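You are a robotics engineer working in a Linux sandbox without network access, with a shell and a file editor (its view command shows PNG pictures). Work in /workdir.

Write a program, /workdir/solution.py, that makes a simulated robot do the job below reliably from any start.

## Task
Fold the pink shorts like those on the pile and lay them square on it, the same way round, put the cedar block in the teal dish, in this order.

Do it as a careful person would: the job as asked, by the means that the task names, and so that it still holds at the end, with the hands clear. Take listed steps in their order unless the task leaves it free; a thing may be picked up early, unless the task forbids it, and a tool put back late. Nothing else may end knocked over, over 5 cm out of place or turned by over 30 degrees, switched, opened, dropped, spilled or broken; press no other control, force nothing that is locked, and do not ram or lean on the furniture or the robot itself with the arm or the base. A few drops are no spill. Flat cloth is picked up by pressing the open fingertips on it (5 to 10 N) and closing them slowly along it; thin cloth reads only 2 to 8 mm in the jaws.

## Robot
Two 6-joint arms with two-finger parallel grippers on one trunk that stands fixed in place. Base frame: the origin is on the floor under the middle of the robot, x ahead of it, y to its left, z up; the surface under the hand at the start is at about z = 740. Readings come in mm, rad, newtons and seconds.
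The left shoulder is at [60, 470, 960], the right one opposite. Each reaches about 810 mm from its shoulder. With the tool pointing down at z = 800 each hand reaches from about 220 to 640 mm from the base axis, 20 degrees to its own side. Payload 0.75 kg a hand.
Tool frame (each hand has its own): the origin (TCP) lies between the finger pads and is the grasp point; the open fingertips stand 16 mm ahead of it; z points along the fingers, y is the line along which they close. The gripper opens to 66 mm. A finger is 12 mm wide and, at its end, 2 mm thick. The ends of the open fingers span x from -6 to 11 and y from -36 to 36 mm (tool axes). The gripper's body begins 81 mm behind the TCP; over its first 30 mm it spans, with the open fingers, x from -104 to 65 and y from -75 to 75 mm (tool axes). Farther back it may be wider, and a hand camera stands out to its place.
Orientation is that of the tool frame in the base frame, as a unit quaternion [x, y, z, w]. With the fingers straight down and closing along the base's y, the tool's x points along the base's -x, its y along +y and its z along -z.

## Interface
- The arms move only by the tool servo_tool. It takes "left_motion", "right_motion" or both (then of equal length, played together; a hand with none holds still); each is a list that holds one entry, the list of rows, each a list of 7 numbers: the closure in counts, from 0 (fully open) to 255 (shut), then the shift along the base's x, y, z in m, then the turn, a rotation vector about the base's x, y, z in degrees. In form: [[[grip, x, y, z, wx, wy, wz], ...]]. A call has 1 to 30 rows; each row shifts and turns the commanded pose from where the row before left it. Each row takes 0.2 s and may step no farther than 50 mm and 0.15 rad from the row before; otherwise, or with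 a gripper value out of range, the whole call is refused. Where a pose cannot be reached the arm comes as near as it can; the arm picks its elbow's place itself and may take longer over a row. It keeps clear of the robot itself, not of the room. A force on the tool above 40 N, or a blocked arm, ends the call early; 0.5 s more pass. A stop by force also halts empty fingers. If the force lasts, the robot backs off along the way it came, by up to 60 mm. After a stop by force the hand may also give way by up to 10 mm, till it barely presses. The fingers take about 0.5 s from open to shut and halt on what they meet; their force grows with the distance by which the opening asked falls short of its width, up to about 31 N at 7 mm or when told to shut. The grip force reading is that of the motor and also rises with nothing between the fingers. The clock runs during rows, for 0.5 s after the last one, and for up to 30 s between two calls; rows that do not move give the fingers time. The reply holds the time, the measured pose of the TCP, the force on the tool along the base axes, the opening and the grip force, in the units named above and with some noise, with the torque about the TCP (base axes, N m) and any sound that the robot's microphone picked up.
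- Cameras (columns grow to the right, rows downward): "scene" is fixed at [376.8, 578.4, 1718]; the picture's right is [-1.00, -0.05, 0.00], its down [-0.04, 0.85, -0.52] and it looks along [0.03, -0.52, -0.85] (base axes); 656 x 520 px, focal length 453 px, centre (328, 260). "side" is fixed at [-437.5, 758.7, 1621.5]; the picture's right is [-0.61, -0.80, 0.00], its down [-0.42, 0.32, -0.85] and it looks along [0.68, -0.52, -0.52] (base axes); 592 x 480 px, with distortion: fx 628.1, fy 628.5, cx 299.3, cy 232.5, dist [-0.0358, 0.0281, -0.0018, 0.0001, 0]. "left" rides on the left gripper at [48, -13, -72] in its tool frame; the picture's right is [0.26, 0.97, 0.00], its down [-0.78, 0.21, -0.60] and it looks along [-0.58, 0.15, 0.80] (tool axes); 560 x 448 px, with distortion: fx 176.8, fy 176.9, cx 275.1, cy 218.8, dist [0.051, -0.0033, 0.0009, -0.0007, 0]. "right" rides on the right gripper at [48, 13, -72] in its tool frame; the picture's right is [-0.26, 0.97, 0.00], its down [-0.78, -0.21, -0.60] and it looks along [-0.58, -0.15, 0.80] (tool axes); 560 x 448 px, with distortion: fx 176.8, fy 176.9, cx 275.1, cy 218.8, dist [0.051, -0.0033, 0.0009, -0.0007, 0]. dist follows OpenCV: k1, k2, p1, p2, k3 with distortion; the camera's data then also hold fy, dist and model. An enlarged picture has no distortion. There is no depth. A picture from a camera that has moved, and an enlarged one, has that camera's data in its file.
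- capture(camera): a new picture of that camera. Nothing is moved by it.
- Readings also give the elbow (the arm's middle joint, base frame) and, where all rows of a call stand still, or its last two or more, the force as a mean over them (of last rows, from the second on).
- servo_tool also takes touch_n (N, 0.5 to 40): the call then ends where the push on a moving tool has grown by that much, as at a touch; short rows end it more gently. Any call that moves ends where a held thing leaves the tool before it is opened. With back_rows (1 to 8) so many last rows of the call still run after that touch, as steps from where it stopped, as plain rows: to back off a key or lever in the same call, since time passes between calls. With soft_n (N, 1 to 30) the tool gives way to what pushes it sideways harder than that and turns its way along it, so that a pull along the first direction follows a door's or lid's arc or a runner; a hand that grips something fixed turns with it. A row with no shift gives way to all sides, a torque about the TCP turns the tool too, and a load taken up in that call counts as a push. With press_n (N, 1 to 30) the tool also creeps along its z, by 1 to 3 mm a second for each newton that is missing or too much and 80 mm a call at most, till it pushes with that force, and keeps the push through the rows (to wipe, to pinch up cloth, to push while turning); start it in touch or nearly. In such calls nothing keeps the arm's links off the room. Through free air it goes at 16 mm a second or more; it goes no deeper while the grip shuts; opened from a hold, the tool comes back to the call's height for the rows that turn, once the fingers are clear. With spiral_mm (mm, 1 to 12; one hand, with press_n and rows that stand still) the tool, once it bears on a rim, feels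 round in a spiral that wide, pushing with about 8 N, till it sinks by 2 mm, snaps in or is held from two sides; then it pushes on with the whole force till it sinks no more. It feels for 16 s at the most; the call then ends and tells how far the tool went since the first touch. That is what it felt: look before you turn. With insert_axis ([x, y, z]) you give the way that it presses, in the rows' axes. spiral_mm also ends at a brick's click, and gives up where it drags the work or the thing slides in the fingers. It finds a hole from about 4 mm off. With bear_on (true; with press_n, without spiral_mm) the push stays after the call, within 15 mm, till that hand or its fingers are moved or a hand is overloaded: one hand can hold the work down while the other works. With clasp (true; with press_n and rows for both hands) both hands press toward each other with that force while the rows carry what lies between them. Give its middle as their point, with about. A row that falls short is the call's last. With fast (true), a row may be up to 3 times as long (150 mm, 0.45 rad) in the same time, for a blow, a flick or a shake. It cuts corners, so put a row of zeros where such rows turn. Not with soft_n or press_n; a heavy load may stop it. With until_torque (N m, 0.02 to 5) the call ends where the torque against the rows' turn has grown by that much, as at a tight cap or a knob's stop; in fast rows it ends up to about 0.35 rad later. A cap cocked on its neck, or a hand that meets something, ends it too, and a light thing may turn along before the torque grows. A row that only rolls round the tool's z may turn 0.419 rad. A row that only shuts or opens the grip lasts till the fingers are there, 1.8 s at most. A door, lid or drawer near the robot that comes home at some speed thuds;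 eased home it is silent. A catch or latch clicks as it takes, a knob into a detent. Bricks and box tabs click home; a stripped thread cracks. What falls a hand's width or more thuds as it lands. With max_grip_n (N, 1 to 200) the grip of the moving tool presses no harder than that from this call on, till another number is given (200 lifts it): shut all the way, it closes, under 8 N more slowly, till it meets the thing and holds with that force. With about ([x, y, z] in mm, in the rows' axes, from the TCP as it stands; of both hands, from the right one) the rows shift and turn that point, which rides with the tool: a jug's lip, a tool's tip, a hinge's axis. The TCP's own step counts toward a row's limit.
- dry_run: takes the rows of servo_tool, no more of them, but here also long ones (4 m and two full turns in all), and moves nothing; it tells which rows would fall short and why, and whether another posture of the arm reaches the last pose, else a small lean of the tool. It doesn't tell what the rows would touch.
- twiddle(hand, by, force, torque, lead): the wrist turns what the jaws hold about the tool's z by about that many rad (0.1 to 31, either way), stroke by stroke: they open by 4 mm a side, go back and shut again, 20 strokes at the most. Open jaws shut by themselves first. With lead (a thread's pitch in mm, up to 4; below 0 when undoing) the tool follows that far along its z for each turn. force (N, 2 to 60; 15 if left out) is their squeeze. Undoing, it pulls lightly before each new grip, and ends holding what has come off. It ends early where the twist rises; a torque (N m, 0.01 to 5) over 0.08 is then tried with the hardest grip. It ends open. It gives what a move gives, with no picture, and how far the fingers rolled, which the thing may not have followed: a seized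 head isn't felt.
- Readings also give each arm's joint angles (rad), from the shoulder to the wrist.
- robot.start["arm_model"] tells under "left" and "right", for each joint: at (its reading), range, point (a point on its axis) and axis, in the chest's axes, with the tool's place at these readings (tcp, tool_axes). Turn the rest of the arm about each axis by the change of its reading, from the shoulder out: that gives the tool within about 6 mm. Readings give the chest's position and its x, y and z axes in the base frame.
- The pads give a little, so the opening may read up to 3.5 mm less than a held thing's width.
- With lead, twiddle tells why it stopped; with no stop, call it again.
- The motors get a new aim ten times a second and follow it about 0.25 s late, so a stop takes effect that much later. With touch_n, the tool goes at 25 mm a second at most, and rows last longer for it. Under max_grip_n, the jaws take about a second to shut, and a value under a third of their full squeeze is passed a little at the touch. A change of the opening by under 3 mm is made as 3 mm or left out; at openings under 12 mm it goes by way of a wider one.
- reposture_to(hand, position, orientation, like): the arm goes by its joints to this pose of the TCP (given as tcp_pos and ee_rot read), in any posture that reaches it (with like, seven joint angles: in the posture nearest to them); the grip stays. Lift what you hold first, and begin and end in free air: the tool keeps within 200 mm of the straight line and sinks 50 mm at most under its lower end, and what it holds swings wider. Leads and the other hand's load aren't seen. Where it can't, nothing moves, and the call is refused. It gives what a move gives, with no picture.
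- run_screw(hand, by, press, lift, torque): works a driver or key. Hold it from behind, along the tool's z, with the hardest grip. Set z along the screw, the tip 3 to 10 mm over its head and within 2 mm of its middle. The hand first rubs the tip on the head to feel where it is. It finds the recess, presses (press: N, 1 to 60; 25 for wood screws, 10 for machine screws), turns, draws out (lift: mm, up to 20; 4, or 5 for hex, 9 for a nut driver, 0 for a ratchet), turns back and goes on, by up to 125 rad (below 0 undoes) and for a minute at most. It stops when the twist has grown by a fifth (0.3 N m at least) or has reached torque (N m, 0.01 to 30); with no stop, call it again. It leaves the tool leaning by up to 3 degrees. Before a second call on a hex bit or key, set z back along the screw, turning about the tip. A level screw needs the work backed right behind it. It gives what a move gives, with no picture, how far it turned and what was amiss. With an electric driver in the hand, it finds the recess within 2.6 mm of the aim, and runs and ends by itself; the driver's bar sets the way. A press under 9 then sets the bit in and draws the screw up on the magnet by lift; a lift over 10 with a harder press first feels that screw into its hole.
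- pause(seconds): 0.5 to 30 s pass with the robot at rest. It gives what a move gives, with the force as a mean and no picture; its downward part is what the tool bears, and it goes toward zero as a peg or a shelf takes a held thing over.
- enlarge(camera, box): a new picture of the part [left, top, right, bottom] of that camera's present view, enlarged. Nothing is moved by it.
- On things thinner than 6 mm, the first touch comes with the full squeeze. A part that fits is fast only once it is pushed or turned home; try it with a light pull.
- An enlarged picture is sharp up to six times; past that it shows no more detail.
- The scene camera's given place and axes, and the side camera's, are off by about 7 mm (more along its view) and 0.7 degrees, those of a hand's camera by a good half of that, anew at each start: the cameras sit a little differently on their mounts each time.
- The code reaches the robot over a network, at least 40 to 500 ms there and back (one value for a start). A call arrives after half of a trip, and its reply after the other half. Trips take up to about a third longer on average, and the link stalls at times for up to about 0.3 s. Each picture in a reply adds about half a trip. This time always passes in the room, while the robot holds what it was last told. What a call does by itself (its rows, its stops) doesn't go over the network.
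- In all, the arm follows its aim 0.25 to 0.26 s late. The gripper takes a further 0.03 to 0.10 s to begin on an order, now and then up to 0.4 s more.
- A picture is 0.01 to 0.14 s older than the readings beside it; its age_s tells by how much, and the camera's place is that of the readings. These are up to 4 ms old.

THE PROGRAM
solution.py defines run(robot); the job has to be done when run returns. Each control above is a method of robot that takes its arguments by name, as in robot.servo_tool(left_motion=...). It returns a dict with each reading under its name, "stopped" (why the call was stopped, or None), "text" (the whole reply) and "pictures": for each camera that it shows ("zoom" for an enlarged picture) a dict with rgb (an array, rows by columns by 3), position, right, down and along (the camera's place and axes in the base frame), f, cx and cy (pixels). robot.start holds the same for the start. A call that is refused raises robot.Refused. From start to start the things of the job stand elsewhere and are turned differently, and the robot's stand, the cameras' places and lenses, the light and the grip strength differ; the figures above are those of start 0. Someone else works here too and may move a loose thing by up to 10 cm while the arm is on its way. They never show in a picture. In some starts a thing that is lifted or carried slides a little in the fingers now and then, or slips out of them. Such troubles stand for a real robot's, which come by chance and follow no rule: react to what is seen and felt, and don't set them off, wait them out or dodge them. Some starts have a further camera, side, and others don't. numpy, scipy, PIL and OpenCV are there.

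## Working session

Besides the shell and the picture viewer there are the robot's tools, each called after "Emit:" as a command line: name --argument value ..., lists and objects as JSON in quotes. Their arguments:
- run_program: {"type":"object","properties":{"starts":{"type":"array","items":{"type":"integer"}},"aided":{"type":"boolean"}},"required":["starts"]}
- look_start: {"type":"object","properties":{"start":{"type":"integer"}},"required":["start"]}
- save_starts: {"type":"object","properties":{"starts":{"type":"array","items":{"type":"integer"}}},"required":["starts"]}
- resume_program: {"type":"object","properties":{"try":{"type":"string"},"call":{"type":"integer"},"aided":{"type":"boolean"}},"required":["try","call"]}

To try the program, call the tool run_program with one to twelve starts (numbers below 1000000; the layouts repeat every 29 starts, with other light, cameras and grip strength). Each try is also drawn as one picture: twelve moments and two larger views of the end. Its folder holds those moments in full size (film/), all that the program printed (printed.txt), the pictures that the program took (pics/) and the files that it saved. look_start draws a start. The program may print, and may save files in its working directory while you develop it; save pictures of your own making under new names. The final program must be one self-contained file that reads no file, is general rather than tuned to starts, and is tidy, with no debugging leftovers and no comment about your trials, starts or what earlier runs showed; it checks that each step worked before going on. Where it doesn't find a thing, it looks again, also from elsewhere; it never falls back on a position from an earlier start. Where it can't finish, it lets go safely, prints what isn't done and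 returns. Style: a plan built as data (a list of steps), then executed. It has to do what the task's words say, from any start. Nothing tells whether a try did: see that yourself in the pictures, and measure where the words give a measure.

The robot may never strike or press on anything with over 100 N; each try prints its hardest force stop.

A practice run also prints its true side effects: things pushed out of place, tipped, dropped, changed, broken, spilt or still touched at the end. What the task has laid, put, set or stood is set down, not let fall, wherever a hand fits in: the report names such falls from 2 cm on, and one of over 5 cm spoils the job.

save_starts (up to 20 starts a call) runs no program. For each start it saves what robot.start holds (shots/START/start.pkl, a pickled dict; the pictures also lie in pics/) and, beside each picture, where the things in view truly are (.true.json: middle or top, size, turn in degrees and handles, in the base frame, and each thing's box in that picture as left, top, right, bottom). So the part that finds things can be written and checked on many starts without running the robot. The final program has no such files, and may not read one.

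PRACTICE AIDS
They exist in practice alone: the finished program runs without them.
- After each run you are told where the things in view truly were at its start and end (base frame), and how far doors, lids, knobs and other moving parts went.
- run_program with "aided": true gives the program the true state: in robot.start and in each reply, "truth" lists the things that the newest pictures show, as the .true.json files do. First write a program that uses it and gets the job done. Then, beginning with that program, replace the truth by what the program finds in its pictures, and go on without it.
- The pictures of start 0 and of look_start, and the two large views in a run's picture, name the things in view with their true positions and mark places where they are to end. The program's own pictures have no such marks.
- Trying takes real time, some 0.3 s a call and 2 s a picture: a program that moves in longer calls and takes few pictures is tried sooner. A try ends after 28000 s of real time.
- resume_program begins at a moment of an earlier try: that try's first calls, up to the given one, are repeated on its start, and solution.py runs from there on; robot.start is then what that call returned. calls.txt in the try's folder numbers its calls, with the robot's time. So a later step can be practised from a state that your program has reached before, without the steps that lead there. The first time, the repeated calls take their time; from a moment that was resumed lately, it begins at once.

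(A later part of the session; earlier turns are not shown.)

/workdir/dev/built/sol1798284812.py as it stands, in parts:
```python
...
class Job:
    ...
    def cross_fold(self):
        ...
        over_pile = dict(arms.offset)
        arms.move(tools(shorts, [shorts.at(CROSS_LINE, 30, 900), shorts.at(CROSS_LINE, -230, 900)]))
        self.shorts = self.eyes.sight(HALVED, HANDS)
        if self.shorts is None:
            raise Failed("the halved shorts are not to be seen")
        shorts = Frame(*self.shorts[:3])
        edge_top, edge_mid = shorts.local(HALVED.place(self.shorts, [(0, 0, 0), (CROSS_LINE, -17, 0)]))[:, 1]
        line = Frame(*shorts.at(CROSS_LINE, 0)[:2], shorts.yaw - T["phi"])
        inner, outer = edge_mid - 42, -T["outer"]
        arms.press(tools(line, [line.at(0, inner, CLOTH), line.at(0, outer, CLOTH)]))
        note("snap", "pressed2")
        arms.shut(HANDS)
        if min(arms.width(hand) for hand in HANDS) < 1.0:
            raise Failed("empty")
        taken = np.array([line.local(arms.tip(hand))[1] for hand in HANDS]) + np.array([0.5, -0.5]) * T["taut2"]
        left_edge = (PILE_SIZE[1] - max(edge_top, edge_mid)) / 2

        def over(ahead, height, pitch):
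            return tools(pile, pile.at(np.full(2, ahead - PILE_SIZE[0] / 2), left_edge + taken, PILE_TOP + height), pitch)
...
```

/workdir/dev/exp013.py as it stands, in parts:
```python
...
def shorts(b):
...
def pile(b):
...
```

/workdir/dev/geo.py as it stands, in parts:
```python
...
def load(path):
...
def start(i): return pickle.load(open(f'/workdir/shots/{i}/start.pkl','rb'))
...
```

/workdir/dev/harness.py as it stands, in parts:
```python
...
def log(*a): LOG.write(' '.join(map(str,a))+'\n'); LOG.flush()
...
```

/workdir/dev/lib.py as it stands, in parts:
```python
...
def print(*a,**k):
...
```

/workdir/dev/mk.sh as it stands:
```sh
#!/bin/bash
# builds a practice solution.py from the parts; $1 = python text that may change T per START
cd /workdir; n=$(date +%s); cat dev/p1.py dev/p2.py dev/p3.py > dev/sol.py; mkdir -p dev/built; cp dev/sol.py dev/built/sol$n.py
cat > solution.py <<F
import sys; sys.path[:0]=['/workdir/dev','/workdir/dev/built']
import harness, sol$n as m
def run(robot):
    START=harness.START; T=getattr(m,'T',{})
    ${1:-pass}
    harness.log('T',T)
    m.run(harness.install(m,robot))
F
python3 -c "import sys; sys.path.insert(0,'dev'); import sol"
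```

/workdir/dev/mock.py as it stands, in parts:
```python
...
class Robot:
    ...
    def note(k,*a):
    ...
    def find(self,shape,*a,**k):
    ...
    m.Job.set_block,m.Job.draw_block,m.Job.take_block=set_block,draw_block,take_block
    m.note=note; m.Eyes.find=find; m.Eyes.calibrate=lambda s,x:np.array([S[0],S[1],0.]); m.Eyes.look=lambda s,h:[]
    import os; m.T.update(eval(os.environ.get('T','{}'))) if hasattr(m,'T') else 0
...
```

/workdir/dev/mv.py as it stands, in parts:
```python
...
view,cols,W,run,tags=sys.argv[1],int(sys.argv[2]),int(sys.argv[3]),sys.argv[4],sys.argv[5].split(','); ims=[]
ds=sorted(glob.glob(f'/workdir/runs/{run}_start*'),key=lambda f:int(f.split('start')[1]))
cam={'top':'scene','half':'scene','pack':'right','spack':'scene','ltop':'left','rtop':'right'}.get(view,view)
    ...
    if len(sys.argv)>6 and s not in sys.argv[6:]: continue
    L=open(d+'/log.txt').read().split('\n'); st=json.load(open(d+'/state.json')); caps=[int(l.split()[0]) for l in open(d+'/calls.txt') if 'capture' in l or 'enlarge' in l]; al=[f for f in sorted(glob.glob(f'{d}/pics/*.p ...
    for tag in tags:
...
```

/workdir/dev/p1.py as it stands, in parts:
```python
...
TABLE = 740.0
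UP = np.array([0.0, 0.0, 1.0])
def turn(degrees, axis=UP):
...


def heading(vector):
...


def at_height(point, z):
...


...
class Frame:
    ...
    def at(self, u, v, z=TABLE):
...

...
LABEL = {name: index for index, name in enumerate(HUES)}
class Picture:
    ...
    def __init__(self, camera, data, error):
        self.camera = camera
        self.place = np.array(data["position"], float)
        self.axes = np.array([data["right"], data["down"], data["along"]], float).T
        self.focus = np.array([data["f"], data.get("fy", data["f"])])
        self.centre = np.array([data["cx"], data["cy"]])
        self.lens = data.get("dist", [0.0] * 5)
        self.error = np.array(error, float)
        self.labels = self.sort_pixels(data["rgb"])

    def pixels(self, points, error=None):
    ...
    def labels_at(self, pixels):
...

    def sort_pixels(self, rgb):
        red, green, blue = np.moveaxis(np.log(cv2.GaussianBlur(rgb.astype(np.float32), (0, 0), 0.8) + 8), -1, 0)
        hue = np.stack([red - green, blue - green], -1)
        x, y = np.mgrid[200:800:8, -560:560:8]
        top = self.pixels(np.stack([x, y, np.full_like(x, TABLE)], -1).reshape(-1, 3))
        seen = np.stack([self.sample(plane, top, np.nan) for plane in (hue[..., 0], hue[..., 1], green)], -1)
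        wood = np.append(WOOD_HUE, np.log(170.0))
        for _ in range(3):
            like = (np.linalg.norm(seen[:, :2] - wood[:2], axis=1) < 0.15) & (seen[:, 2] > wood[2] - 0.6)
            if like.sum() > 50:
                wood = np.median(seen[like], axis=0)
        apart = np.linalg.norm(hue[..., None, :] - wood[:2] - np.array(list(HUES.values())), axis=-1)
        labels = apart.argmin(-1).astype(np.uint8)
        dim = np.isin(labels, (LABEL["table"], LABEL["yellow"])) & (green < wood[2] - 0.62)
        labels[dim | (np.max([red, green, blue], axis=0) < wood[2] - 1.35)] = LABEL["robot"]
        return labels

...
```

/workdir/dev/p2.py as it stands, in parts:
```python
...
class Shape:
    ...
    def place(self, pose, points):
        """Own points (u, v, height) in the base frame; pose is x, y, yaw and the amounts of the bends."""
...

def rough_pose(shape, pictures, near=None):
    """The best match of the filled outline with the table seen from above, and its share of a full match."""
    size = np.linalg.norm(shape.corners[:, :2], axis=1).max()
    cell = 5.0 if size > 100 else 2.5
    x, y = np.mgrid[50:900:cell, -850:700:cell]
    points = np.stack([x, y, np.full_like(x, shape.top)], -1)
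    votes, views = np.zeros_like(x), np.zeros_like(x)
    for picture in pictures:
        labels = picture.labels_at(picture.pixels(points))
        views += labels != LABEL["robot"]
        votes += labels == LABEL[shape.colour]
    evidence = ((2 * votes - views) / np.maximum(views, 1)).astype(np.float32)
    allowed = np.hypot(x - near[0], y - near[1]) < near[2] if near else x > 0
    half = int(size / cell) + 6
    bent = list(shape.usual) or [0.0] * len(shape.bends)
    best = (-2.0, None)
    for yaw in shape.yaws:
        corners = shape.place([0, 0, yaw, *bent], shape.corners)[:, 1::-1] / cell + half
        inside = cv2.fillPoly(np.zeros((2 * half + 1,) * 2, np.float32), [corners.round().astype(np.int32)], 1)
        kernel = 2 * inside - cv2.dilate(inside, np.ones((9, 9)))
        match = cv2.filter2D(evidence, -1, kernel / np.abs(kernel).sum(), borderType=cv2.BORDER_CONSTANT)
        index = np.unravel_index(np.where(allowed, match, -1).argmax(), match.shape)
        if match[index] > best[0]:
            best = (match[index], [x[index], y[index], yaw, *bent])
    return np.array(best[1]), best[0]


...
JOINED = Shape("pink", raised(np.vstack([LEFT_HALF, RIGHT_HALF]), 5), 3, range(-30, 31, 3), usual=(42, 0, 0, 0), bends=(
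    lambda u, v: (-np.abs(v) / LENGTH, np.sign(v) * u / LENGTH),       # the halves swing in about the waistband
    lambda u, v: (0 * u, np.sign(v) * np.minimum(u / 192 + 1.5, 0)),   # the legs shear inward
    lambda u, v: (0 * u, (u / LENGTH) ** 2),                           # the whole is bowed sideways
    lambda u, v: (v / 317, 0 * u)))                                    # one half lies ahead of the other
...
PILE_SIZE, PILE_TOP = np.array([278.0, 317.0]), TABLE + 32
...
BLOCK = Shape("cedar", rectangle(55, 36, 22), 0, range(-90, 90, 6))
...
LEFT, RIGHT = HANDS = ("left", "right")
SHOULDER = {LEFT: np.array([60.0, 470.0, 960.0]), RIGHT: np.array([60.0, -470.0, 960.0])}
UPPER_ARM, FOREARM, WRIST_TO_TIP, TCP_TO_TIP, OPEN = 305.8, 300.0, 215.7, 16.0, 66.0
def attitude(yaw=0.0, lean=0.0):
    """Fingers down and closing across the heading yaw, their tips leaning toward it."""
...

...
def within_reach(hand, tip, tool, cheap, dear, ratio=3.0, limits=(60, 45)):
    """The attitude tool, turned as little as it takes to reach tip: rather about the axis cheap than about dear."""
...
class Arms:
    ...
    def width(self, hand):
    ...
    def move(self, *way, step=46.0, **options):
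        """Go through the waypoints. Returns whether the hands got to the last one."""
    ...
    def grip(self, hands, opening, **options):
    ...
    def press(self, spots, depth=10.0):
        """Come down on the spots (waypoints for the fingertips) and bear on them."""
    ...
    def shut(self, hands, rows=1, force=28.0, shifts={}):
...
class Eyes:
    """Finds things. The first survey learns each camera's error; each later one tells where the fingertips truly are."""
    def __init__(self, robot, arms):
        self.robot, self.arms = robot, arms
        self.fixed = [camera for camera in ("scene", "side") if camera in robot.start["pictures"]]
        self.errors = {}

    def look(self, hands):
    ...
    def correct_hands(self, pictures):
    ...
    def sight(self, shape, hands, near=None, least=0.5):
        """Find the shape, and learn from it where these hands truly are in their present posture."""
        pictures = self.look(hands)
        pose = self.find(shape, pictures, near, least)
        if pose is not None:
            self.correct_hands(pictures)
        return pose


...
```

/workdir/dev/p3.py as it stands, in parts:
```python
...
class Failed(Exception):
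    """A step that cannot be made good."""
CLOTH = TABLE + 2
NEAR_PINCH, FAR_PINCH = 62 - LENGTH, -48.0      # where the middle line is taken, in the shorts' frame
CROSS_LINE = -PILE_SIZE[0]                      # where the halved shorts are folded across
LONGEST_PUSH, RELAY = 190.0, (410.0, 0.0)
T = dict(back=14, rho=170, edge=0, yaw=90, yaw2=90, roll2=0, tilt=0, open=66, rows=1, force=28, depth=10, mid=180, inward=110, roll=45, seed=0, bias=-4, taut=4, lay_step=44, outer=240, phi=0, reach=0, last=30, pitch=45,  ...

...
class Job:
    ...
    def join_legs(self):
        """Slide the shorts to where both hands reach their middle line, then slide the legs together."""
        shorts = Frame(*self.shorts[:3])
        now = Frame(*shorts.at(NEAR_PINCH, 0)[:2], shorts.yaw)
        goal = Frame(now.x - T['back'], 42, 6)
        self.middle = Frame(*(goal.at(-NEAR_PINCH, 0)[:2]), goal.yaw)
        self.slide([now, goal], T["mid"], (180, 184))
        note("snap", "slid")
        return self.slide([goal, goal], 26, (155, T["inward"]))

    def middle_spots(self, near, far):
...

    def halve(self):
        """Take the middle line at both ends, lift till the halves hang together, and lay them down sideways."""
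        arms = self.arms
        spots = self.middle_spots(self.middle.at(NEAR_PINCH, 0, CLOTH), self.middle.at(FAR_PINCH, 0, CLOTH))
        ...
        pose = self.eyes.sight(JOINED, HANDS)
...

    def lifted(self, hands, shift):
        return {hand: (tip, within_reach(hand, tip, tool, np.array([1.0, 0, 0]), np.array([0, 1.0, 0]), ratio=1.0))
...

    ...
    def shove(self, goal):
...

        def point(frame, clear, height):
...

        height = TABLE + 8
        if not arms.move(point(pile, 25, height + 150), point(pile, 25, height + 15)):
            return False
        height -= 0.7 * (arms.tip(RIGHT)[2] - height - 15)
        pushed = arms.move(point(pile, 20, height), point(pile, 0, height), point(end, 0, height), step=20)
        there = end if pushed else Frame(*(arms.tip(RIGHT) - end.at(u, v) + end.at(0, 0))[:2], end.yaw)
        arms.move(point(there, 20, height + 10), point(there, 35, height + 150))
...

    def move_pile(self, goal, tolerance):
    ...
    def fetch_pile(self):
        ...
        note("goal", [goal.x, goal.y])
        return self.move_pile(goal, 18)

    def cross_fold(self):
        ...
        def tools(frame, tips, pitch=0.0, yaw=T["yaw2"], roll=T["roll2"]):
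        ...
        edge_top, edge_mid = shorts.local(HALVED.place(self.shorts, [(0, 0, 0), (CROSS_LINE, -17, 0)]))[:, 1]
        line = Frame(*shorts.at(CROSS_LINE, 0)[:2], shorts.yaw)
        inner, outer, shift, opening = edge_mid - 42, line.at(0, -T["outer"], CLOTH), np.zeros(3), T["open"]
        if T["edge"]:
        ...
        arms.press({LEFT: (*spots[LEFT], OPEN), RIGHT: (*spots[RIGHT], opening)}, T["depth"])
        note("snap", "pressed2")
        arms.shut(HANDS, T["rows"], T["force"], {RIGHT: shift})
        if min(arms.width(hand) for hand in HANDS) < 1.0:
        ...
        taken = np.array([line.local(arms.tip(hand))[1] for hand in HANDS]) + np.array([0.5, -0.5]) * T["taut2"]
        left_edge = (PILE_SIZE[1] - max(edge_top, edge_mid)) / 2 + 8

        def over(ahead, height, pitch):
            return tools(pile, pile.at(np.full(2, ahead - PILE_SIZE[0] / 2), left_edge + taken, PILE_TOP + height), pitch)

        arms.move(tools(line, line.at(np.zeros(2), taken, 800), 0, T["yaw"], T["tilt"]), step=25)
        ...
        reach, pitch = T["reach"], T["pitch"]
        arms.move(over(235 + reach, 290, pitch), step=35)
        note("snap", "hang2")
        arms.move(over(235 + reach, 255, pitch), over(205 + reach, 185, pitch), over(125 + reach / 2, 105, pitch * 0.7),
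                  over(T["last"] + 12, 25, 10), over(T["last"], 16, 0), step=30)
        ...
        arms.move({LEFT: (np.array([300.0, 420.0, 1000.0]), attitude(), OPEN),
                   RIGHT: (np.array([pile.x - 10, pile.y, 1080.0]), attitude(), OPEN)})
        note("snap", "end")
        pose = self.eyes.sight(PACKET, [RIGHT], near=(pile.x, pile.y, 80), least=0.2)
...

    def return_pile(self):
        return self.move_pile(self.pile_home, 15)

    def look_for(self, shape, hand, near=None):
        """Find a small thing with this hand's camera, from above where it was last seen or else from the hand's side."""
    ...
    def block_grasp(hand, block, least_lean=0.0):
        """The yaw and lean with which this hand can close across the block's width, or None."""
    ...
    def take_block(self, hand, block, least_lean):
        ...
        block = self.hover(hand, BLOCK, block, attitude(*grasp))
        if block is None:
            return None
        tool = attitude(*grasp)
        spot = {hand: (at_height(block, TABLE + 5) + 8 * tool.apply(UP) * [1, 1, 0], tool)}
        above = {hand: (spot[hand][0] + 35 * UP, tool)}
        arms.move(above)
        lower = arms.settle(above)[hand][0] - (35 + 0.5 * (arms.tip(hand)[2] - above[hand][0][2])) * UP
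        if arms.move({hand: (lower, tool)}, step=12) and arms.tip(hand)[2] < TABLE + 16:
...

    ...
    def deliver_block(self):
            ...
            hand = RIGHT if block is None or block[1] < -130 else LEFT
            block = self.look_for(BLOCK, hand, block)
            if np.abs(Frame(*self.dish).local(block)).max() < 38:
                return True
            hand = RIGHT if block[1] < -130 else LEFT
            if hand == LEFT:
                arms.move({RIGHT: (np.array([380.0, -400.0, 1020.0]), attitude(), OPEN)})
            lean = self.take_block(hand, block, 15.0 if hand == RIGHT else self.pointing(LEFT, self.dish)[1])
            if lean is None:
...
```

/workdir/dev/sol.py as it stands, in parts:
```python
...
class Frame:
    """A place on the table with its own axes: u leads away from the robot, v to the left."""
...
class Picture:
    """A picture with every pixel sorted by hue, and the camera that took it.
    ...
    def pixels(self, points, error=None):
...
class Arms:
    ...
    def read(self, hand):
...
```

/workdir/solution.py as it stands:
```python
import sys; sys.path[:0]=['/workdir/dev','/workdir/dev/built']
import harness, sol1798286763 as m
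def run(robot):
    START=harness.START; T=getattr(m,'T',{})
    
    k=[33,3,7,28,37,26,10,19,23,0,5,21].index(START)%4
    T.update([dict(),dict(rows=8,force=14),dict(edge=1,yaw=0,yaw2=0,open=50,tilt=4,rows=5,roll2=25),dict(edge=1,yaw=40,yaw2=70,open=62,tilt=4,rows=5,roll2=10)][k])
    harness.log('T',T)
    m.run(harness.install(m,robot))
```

View /workdir/dev/v.png

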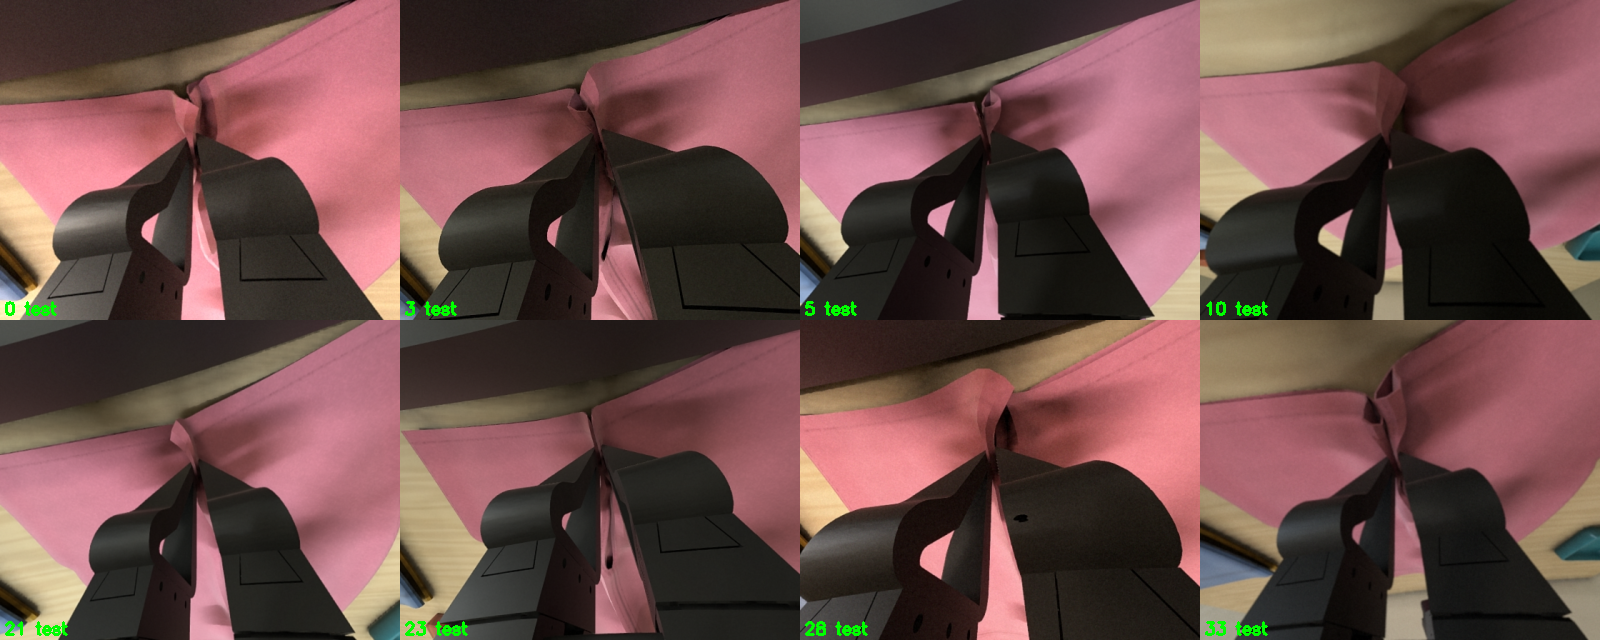

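```bash
cd /workdir; cat > dev/slit.py <<'E'
import sys,glob,json,cv2,numpy as np
sys.path.insert(0,'/workdir/dev')
from geo import *; import sol,re
ims=[]; run=sys.argv[1]; cam=sys.argv[2] if len(sys.argv)>2 else 'right'
for d in sorted(glob.glob(f'/workdir/runs/{run}_start*'),key=lambda f:int(f.split('start')[1])):
    s=d.split('start')[1]; st=json.load(open(d+'/state.json')); L=open(d+'/log.txt').read()
    g=re.search(r' gap \S+ (\S+) (\S+)',L)
    if not g: continue
    near=np.array(json.loads(g.group(1))); n0=int(re.search(r'\n(\d+) ',L[g.start():]).group(1))
    caps=[int(l.split()[0]) for l in open(d+'/calls.txt') if 'capture' in l]; al=[f for f in sorted(glob.glob(f'{d}/pics/*.png')) if '/000_' not in f]
    f=[f for n,f in zip(caps,al) if f.endswith(cam+'.png') and n<n0][-1]; p=load(f); P=sol.Picture(cam,p,st['errors'][cam])
    m=re.findall(r'FIND JOINED.* '+cam[0]+r'(\[\S+?\])off',L[:g.start()]); P.error=P.error+np.array(json.loads(m[-1]))
    U,V=np.meshgrid(np.arange(200,-90,-.75),np.arange(100,-100,-.75),indexing='ij'); uv=P.pixels(sol.Frame(*near[:2],0).at(U,V,744)).astype(np.float32)
    im=cv2.remap(p['rgb'],uv[...,0],uv[...,1],cv2.INTER_CUBIC)
    for dv in(-33,0,33): cv2.circle(im,(int((100-dv)/.75),int(200/.75)),2,(0,255,0),-1)
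    cv2.putText(im,s,(4,380),0,.6,(0,255,0),2); ims.append(im)
while len(ims)%6: ims.append(ims[0]*0)
cv2.imwrite('/workdir/dev/v.png',np.vstack([np.hstack(ims[i:i+6]) for i in range(0,len(ims),6)])[...,::-1])
E
python3 dev/slit.py 018; grep -h -E "slide:" runs/018_start{10,21,28}/log.txt | sed 's/ w=[^ ]* g=[^ ]* a[^ ]* tilt=[^ ]*//g' | cut -c1-150
```

```text
9 slide:474 t=7.4 l[469,124,852] e[-4,2,0] F[-11,8,0] r[471,-239,853] e[-4,-1,1] F[-9,-5,1] 
12 slide:477 t=12.4 l[439,230,743] e[-3,-14,10] F[8,-9,8] r[484,-130,743] e[6,-7,10] F[-9,-9,12] 
13 slide:478 t=13.4 l[441,248,774] e[-11,4,-9] F[1,-1,-7] r[480,-127,765] e[-8,-4,-18] F[2,1,-7] 
15 slide:474 t=15.0 l[290,198,849] e[0,-1,-3] F[6,-8,-4] r[320,-111,846] e[-2,-2,-6] F[9,10,-3] 
18 slide:477 t=18.8 l[296,162,744] e[2,6,10] F[-4,10,15] r[327,-70,743] e[9,-6,10] F[-4,-12,16] 
19 slide:478 t=19.8 l[296,162,777] e[-8,6,-7] F[-1,0,-7] r[322,-70,770] e[-6,-6,-14] F[0,2,-7] 
9 slide:474 t=9.8 l[423,224,854] e[-2,-1,2] F[1,0,4] r[422,-141,852] e[-6,-6,0] F[-9,-8,1] 
12 slide:477 t=13.8 l[403,237,745] e[10,-7,12] F[10,-7,13] r[435,-124,743] e[3,-2,10] F[-6,-6,12] 
13 slide:478 t=14.9 l[395,248,773] e[-8,4,-10] F[-1,1,-8] r[435,-130,767] e[-7,-8,-16] F[1,2,-8] 
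15 slide:474 t=16.7 l[243,200,850] e[0,1,-2] F[7,-8,-4] r[274,-112,844] e[0,-3,-8] F[6,10,-4] 
18 slide:477 t=20.8 l[252,158,746] e[4,4,11] F[-5,13,26] r[278,-66,744] e[6,-4,10] F[-4,-11,14] 
19 slide:478 t=22.0 l[252,158,777] e[-6,4,-7] F[-1,1,-6] r[275,-69,772] e[-7,-7,-12] F[1,0,-7] 
9 slide:474 t=5.8 l[426,223,856] e[1,1,4] F[-2,0,5] r[419,-142,853] e[-6,-4,1] F[-8,-8,2] 
12 slide:477 t=9.3 l[398,238,743] e[8,-4,10] F[11,-7,8] r[432,-125,741] e[1,-4,8] F[-8,-9,12] 
13 slide:478 t=10.3 l[393,248,775] e[-7,5,-8] F[-1,0,-8] r[432,-127,768] e[-8,-5,-15] F[0,1,-7] 
15 slide:474 t=11.7 l[243,200,850] e[2,2,-2] F[8,-8,-4] r[274,-110,844] e[1,-1,-8] F[8,11,-5] 
18 slide:477 t=15.4 l[245,158,742] e[0,5,8] F[-5,10,12] r[271,-70,740] e[3,-6,5] F[-6,-13,10] 
19 slide:478 t=16.3 l[250,159,777] e[-5,7,-8] F[-1,1,-7] r[271,-71,772] e[-7,-8,-12] F[0,0,-7] 
```

View /workdir/dev/v.png

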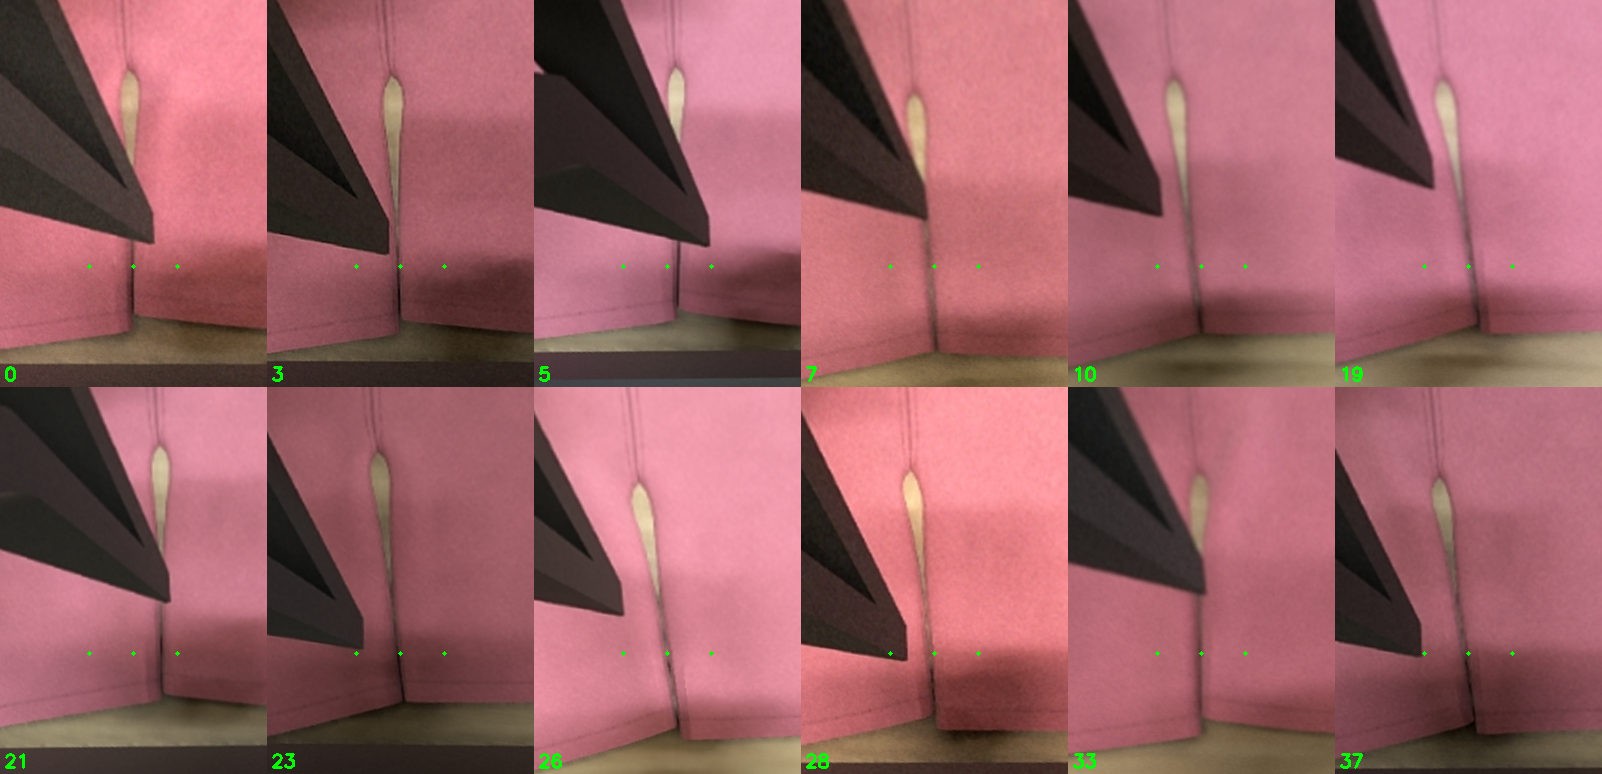

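```bash
cd /workdir/dev; python3 - <<'E'
s=open('p1.py').read()
s=s.replace("""        self.labels = self.sort_pixels(data["rgb"])
""","""        self.tones = np.log(cv2.GaussianBlur(data["rgb"].astype(np.float32), (0, 0), 0.8) + 8)
        self.labels = self.sort_pixels()
""")
s=s.replace("""    def sort_pixels(self, rgb):
        red, green, blue = np.moveaxis(np.log(cv2.GaussianBlur(rgb.astype(np.float32), (0, 0), 0.8) + 8), -1, 0)
""","""    def sort_pixels(self):
        red, green, blue = np.moveaxis(self.tones, -1, 0)
""")
open('p1.py','w').write(s)
s=open('p2.py').read()
s=s.replace("""def rough_pose(shape""",'''def evidence(pictures, points, colour):
    """For each point: 1 where all cameras that see it show this colour, -1 where none does, 0 where it is hidden."""
    labels = np.array([picture.labels_at(picture.pixels(points)) for picture in pictures])
    views = (labels != LABEL["robot"]).sum(0)
    return ((2 * (labels == LABEL[colour]).sum(0) - views) / np.maximum(views, 1)).astype(np.float32)


def pink_extent(pictures, frame, us, vs, z):
    """The last of the vs up to which the strip over us is pink."""
    points = frame.at(*np.meshgrid(us, vs), z)
    return vs[np.cumsum(evidence(pictures, points, "pink").mean(1)).argmax()]


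def find_slit(picture, frame):
    """How far to the left of the frame's origin a thin line runs through the cloth along u, or None."""
    us, vs = np.arange(-40.0, 41.0, 2.0), np.arange(-42.0, 43.0)
    best = (0.02, None)
    for slant in np.arange(-0.12, 0.13, 0.03):
        u, v = np.meshgrid(us, vs)
        pixels = picture.pixels(frame.at(u, v + slant * u, TABLE + 4)).astype(np.float32)
        tones = cv2.remap(picture.tones, pixels[..., 0], pixels[..., 1], cv2.INTER_LINEAR)
        left, middle, right = tones[16:], tones[8:-8], tones[:-16]
        apart = np.linalg.norm(middle - (left + right) / 2, axis=-1) - np.linalg.norm(left - right, axis=-1) / 2
        score = np.median(apart, axis=1)
        if score.max() > best[0]:
            best = (score.max(), vs[8 + score.argmax()])
    note("slit", best[0] * 100, best[1] if best[1] is not None else 999)
    return best[1]


def rough_pose(shape''')
a=s.index("    points = np.stack([x, y, np.full_like(x, shape.top)], -1)"); b=s.index("    allowed = ")
s=s[:a]+"    seen = evidence(pictures, np.stack([x, y, np.full_like(x, shape.top)], -1), shape.colour)\n"+s[b:]
s=s.replace("cv2.filter2D(evidence,","cv2.filter2D(seen,")
s=s.replace("""        pictures = self.look(hands)
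        pose = self.find(shape, pictures, near, least)
        if pose is not None:
            self.correct_hands(pictures)
""","""        self.pictures = self.look(hands)
        pose = self.find(shape, self.pictures, near, least)
        if pose is not None:
            self.correct_hands(self.pictures)
""")
s=s.replace("        self.errors = {}\n","        self.errors, self.pictures = {}, []\n")
open('p2.py','w').write(s)

s=open('p3.py').read()
s=s.replace("goal = Frame(now.x - T['back'], 42, 6)","goal = Frame(0.75 * now.x + 49, 44, 6)")
a=s.index("    def halve(self):"); b=s.index("    def lifted(")
s=s[:a]+'''    def leg_edges(self, pictures, line):
        return np.array([side * pink_extent(pictures, line, np.arange(-15, 80, 5), side * np.arange(120, 370, 3), TABLE + 6)
                         for side in (1, -1)])

    def halve(self):
        """Take the middle line at both ends, lift till the halves hang together, and lay them down sideways."""
        arms = self.arms
        spots = self.middle_spots(self.middle.at(NEAR_PINCH, 0, CLOTH), self.middle.at(FAR_PINCH, 0, CLOTH))
        arms.move({LEFT: (spots[LEFT][0] + [-70, 60, 150], spots[LEFT][1]),
                   RIGHT: (spots[RIGHT][0] + [15, -25, 130], spots[RIGHT][1])})
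        pose = self.eyes.sight(JOINED, HANDS)
        if pose is None:
            raise Failed("the shorts are not to be seen with their legs together")
        seam = JOINED.place(pose, [(u, 0, 2) for u in np.arange(FAR_PINCH, -150, -3)])
        far = seam[np.argmax(np.linalg.norm((seam - SHOULDER[LEFT])[:, :2], axis=1) < 702)]
        near = JOINED.place(pose, (NEAR_PINCH, 0, 2))
        line = Frame(near[0], near[1], heading(far - near))
        slit = find_slit(self.eyes.pictures[1], line) or 0.0
        near = line.at(max(0, 228 - near[0]), slit, CLOTH)
        note("gap", 0, near, far)
        edges = self.leg_edges(self.eyes.pictures, line)
        spots = self.middle_spots(near + T["bias"] * line.v, far - 3 * line.v)
        arms.press(spots)
        note("snap", "pressed")
        arms.shut(HANDS, T["rows1"], T["force1"])
        span = np.linalg.norm(arms.tip(LEFT) - arms.tip(RIGHT)) + T["taut"]

        def carry(near, far, left_roll=0.0, right_roll=0.0):
            near, far = np.array(near, float), np.array(far, float)
            far = near + span * (far - near) / np.linalg.norm(far - near)
            now = Frame(0, 0, heading(far - near))
            return {hand: (tip, within_reach(hand, tip, turn(-roll, now.u) * turn(now.yaw - line.yaw) * spots[hand][1], now.u, now.v))
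                    for hand, tip, roll in ((LEFT, far, left_roll), (RIGHT, near, right_roll))}

        arms.move(carry(at_height(near + [5, 0, 0], 850), at_height(far, 805)), step=25)
        note("n:", f"retreat {edges - self.leg_edges(self.eyes.look(HANDS), line)};")
        note("snap", "test")
        if arms.width(RIGHT) < 2.6 or arms.width(LEFT) < 1.0:
            raise Failed("legs")
        start = np.array([(255, -200, 1003), (565, -85, 940)], float)
        end = np.array([(255, 178, TABLE + 14), (620, min(205, self.dish[1] - 110), TABLE + 14)], float)
        roll = T["roll"]
        arms.move(carry(at_height(near + [20, 0, 0], 920), at_height(far, 880)),
                  carry(at_height(near + [25, 0, 0], 1045), at_height(far, 975), roll / 2),
                  carry(*(start + [0, 0, 35]), roll, 20), step=35)
        note("snap", "hang")
        if min(arms.width(hand) for hand in HANDS) < 1.0:
            raise Failed("dropped")
        arms.move(*(carry(*(start + np.array([across, across, down]) * (end - start)), left * roll / 45, right) for across, down, left, right in T["lay"]), step=T["lay_step"])
        arms.grip(HANDS, 36)
        arms.move(self.lifted(HANDS, [0, 12, 12]), self.lifted(HANDS, [0, 0, 110]))
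        return True

'''+s[b:]
s=s.replace("""        height = TABLE + 8
        if not arms.move(point(pile, 25, height + 150), point(pile, 25, height + 15)):
            return False
        height -= 0.7 * (arms.tip(RIGHT)[2] - height - 15)
        pushed = arms.move(point(pile, 20, height), point(pile, 0, height), point(end, 0, height), step=20)
""","""        height = level = TABLE + 9
        if not arms.move(point(pile, 30, height + 150), point(pile, 30, height + 15), point(pile, 28, height + 2), point(pile, 8, height + 2), step=40):
            return False
        height += 2 + 0.8 * (level - arms.tip(RIGHT)[2])
        pushed = arms.move(point(pile, 0, height), point(end, -3 - 5 * side, height), step=20)
""")
s=s.replace("""        line = Frame(*shorts.at(CROSS_LINE, 0)[:2], shorts.yaw)
""","""        line = Frame(*shorts.at(CROSS_LINE + T["shift"] + 140 * np.radians(T["phi"]), 0)[:2], shorts.yaw - T["phi"])
""")
a=s.index('        inner, outer, shift, opening = '); b=s.index('        note("snap", "pressed2")')
s=s[:a]+'''        inner, outer = edge_mid - 42, -T["outer"]
        arms.press(tools(line, line.at(np.zeros(2), np.array([inner, outer]), CLOTH)), T["depth"])
'''+s[b:]
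s=s.replace(', T["force"], {RIGHT: shift})',', T["force"])')
s=s.replace("""        def over(ahead, height, pitch):
            return tools(pile, pile.at(np.full(2, ahead - PILE_SIZE[0] / 2), left_edge + taken, PILE_TOP + height), pitch)
""","""        def over(ahead, height, pitch, aside=0.0):
            frame = Frame(*pile.at(ahead - PILE_SIZE[0] / 2, 0)[:2], pile.yaw - T["phi"] * T["keep"])
            return tools(frame, frame.at(np.zeros(2), left_edge + taken - aside, PILE_TOP + height), pitch)
""")
s=s.replace("- max(edge_top, edge_mid)) / 2 + 8","- max(edge_top, edge_mid)) / 2 + T['left']")
s=s.replace("""        arms.move(over(235 + reach, 290, pitch), step=35)""","""        steer = T["steer"]
        arms.move(over(235 + reach, 290, pitch), step=35)""")
s=s.replace("""over(235 + reach, 255, pitch), over(205 + reach, 185, pitch), over(125 + reach / 2, 105, pitch * 0.7),""","""over(235 + reach, 255, pitch), over(205 + reach, 185, pitch, steer), over(125 + reach / 2, 105, pitch * 0.7, steer),""")
s=s.replace("RIGHT: (np.array([pile.x - 10, pile.y, 1080.0]), attitude(), OPEN)})\n        note(\"snap\", \"end\")","RIGHT: (np.array([pile.x - 60, pile.y + 10, 1100.0]), attitude(8, -8), OPEN)})\n        note(\"snap\", \"end\")")
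s=s.replace("return self.move_pile(self.pile_home, 15)","return self.move_pile(self.pile_home, 22)").replace("return self.move_pile(goal, 18)","return self.move_pile(goal, 20)")
s=s.replace("""            block = self.look_for(BLOCK, hand, block)
            if np.abs""","""            arms.move({other: (HOME[other], attitude(), OPEN) for other in HANDS if other != hand})
            block = self.look_for(BLOCK, hand, block)
            if np.abs""")
s=s.replace("""            hand = RIGHT if block[1] < -130 else LEFT
            if hand == LEFT:
                arms.move({RIGHT: (np.array([380.0, -400.0, 1020.0]), attitude(), OPEN)})
""","""            if hand != (RIGHT if block[1] < -130 else LEFT):
                continue
""")
s=s.replace("""        if block is None:
            return None
        tool = attitude(*grasp)
""","""        grasp = None if block is None else self.block_grasp(hand, block, least_lean)
        if grasp is None:
            return None
        tool = attitude(*grasp)
""")
s=s.replace("        arms.move(above)\n        lower","        arms.move({hand: (spot[hand][0] + 80 * UP, tool)}, above)\n        lower")
s=s.replace("LONGEST_PUSH,","HOME = {LEFT: np.array([340.0, 420.0, 1020.0]), RIGHT: np.array([340.0, -420.0, 1020.0])}\nLONGEST_PUSH,")
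s=s.replace("T = dict(back=14,","T = dict(left=2, shift=0, steer=0, keep=0.5, rows1=1, force1=28, lay=((0, 0, 45, 20), (0.3, 0.3, 45, 20), (0.6, 0.6, 35, 15), (0.85, 0.85, 28, 0), (1, 1, 24, 0)),").replace("bias=-4, taut=4","bias=-3, taut=2").replace("last=30","last=36")
open('p3.py','w').write(s)
s=open('mock.py').read()
s=s.replace("m.Eyes.look=lambda s,h:[]","m.Eyes.look=lambda s,h:[None]*2; m.Eyes.correct_hands=lambda s,p:0; m.find_slit=lambda *a:0; m.pink_extent=lambda p,f,u,v,z:v[40]")
open('mock.py','w').write(s)
E
./mk.sh "
    i=[33,3,7,28,37,26,10,19,23,0,5,21].index(START)
    T.update([{},dict(lay=((0.04,0.05,45,20),(0.27,0.08,45,20),(0.6,0.52,35,15),(0.85,0.85,28,0),(1,1,24,0))),dict(lay=((0.1,-0.06,45,20),(0.45,0.17,45,20),(0.7,0.56,35,15),(0.88,0.86,28,0),(1,1,24,0)))][i%3])
    T.update([dict(rows=8,force=14,phi=4),dict(rows=8,force=28,phi=4),dict(rows=8,force=14,steer=25),dict(rows=1,force=28,phi=4,steer=20)][i%4])
    if i>=6: T.update(rows1=6,force1=20)"; python3 mock.py 0 7 10 21 | cut -c1-120; python3 - <<'E'
import sys,glob,json,numpy as np,re
sys.path.insert(0,'/workdir/dev')
from geo import *; import sol
sol.note=lambda *a:print(s,a[1:],end='; ')
for run in('016','018'):
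  for d in sorted(glob.glob(f'/workdir/runs/{run}_start*'),key=lambda f:int(f.split('start')[1])):
    s=d.split('start')[1]; st=json.load(open(d+'/state.json')); L=open(d+'/log.txt').read(); cam='right'
    g=re.search(r' gap \S+ (\S+) (\S+)',L)
    if not g: continue
    near=np.array(json.loads(g.group(1))); far=np.array(json.loads(g.group(2))); n0=int(re.search(r'\n(\d+) ',L[g.start():]).group(1))
    caps=[int(l.split()[0]) for l in open(d+'/calls.txt') if 'capture' in l]; al=[f for f in sorted(glob.glob(f'{d}/pics/*.png')) if '/000_' not in f]
    f=[f for n,f in zip(caps,al) if f.endswith(cam+'.png') and n<n0][-1]; P=sol.Picture(cam,load(f),st['errors'][cam])
    m=re.findall(r'FIND JOINED.* '+cam[0]+r'(\[\S+?\])off',L[:g.start()]); P.error=P.error+np.array(json.loads(m[-1]))
    sol.note=lambda k,a,b:print(s,round(float(a)),b,end='; ')
    sol.find_slit(P,sol.Frame(*near[:2],sol.heading(far-near)))
  print()
E
```

```text
start 0 time 129
start 7 time 127
start 10 time 148
  drawn [ 719. -252.  -98.] [ 615. -287.  -98.]
start 21 time 161
0 61 3.0; 3 52 2.0; 5 55 0.0; 7 38 1.0; 10 25 2.0; 19 38 -1.0; 26 50 2.0; 28 58 2.0; 33 48 -1.0; 
0 66 1.0; 3 56 2.0; 5 78 -7.0; 7 42 4.0; 10 41 6.0; 19 53 -3.0; 21 64 -21.0; 23 64 2.0; 26 48 -1.0; 28 48 4.0; 33 62 2.0; 37 52 3.0; 
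```

```bash
cd /workdir; cat solution.py | head -40; wc -l dev/p1.py dev/p2.py dev/p3.py; cat dev/mk.sh; ls runs
```

```text
import sys; sys.path[:0]=['/workdir/dev','/workdir/dev/built']
import harness, sol1798288703 as m
def run(robot):
    START=harness.START; T=getattr(m,'T',{})
    
    i=[33,3,7,28,37,26,10,19,23,0,5,21].index(START)
    T.update([{},dict(lay=((0.04,0.05,45,20),(0.27,0.08,45,20),(0.6,0.52,35,15),(0.85,0.85,28,0),(1,1,24,0))),dict(lay=((0.1,-0.06,45,20),(0.45,0.17,45,20),(0.7,0.56,35,15),(0.88,0.86,28,0),(1,1,24,0)))][i%3])
    T.update([dict(rows=8,force=14,phi=4),dict(rows=8,force=28,phi=4),dict(rows=8,force=14,steer=25),dict(rows=1,force=28,phi=4,steer=20)][i%4])
    if i>=6: T.update(rows1=6,force1=20)
    harness.log('T',T)
    m.run(harness.install(m,robot))
  114 dev/p1.py
  346 dev/p2.py
  369 dev/p3.py
  829 total
#!/bin/bash
# builds a practice solution.py from the parts; $1 = python text that may change T per START
cd /workdir; n=$(date +%s); cat dev/p1.py dev/p2.py dev/p3.py > dev/sol.py; mkdir -p dev/built; cp dev/sol.py dev/built/sol$n.py
cat > solution.py <<F
import sys; sys.path[:0]=['/workdir/dev','/workdir/dev/built']
import harness, sol$n as m
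def run(robot):
    START=harness.START; T=getattr(m,'T',{})
    ${1:-pass}
    harness.log('T',T)
    m.run(harness.install(m,robot))
F
python3 -c "import sys; sys.path.insert(0,'dev'); import sol"
003_start7
004_start3
004_start32
004_start33
004_start4
005_start1
005_start24
005_start28
005_start3
005_start33
005_start37
005_start7
005_start8
006_start10
006_start19
006_start24
006_start28
006_start3
006_start33
006_start37
006_start7
006_start8
007_start10
007_start19
007_start28
007_start3
007_start33
007_start37
007_start7
007_start8
008_start10
008_start19
008_start28
008_start3
008_start33
008_start37
008_start7
008_start8
009_start3
010_start7
011_start19
011_start3
011_start33
011_start7
012_start10
012_start28
012_start3
012_start33
012_start37
012_start7
013_start10
013_start19
013_start28
013_start3
013_start33
013_start37
013_start7
013_start8
014_start28
014_start3
014_start7
015_start3
016_start0
016_start10
016_start19
016_start21
016_start23
016_start26
016_start28
016_start3
016_start33
016_start37
016_start5
016_start7
017_start0
017_start10
017_start19
017_start21
017_start23
017_start26
017_start28
017_start3
017_start33
017_start37
017_start5
017_start7
018_start0
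018_start10
018_start19
018_start21
018_start23
018_start26
018_start28
018_start3
018_start33
018_start37
018_start5
018_start7
```

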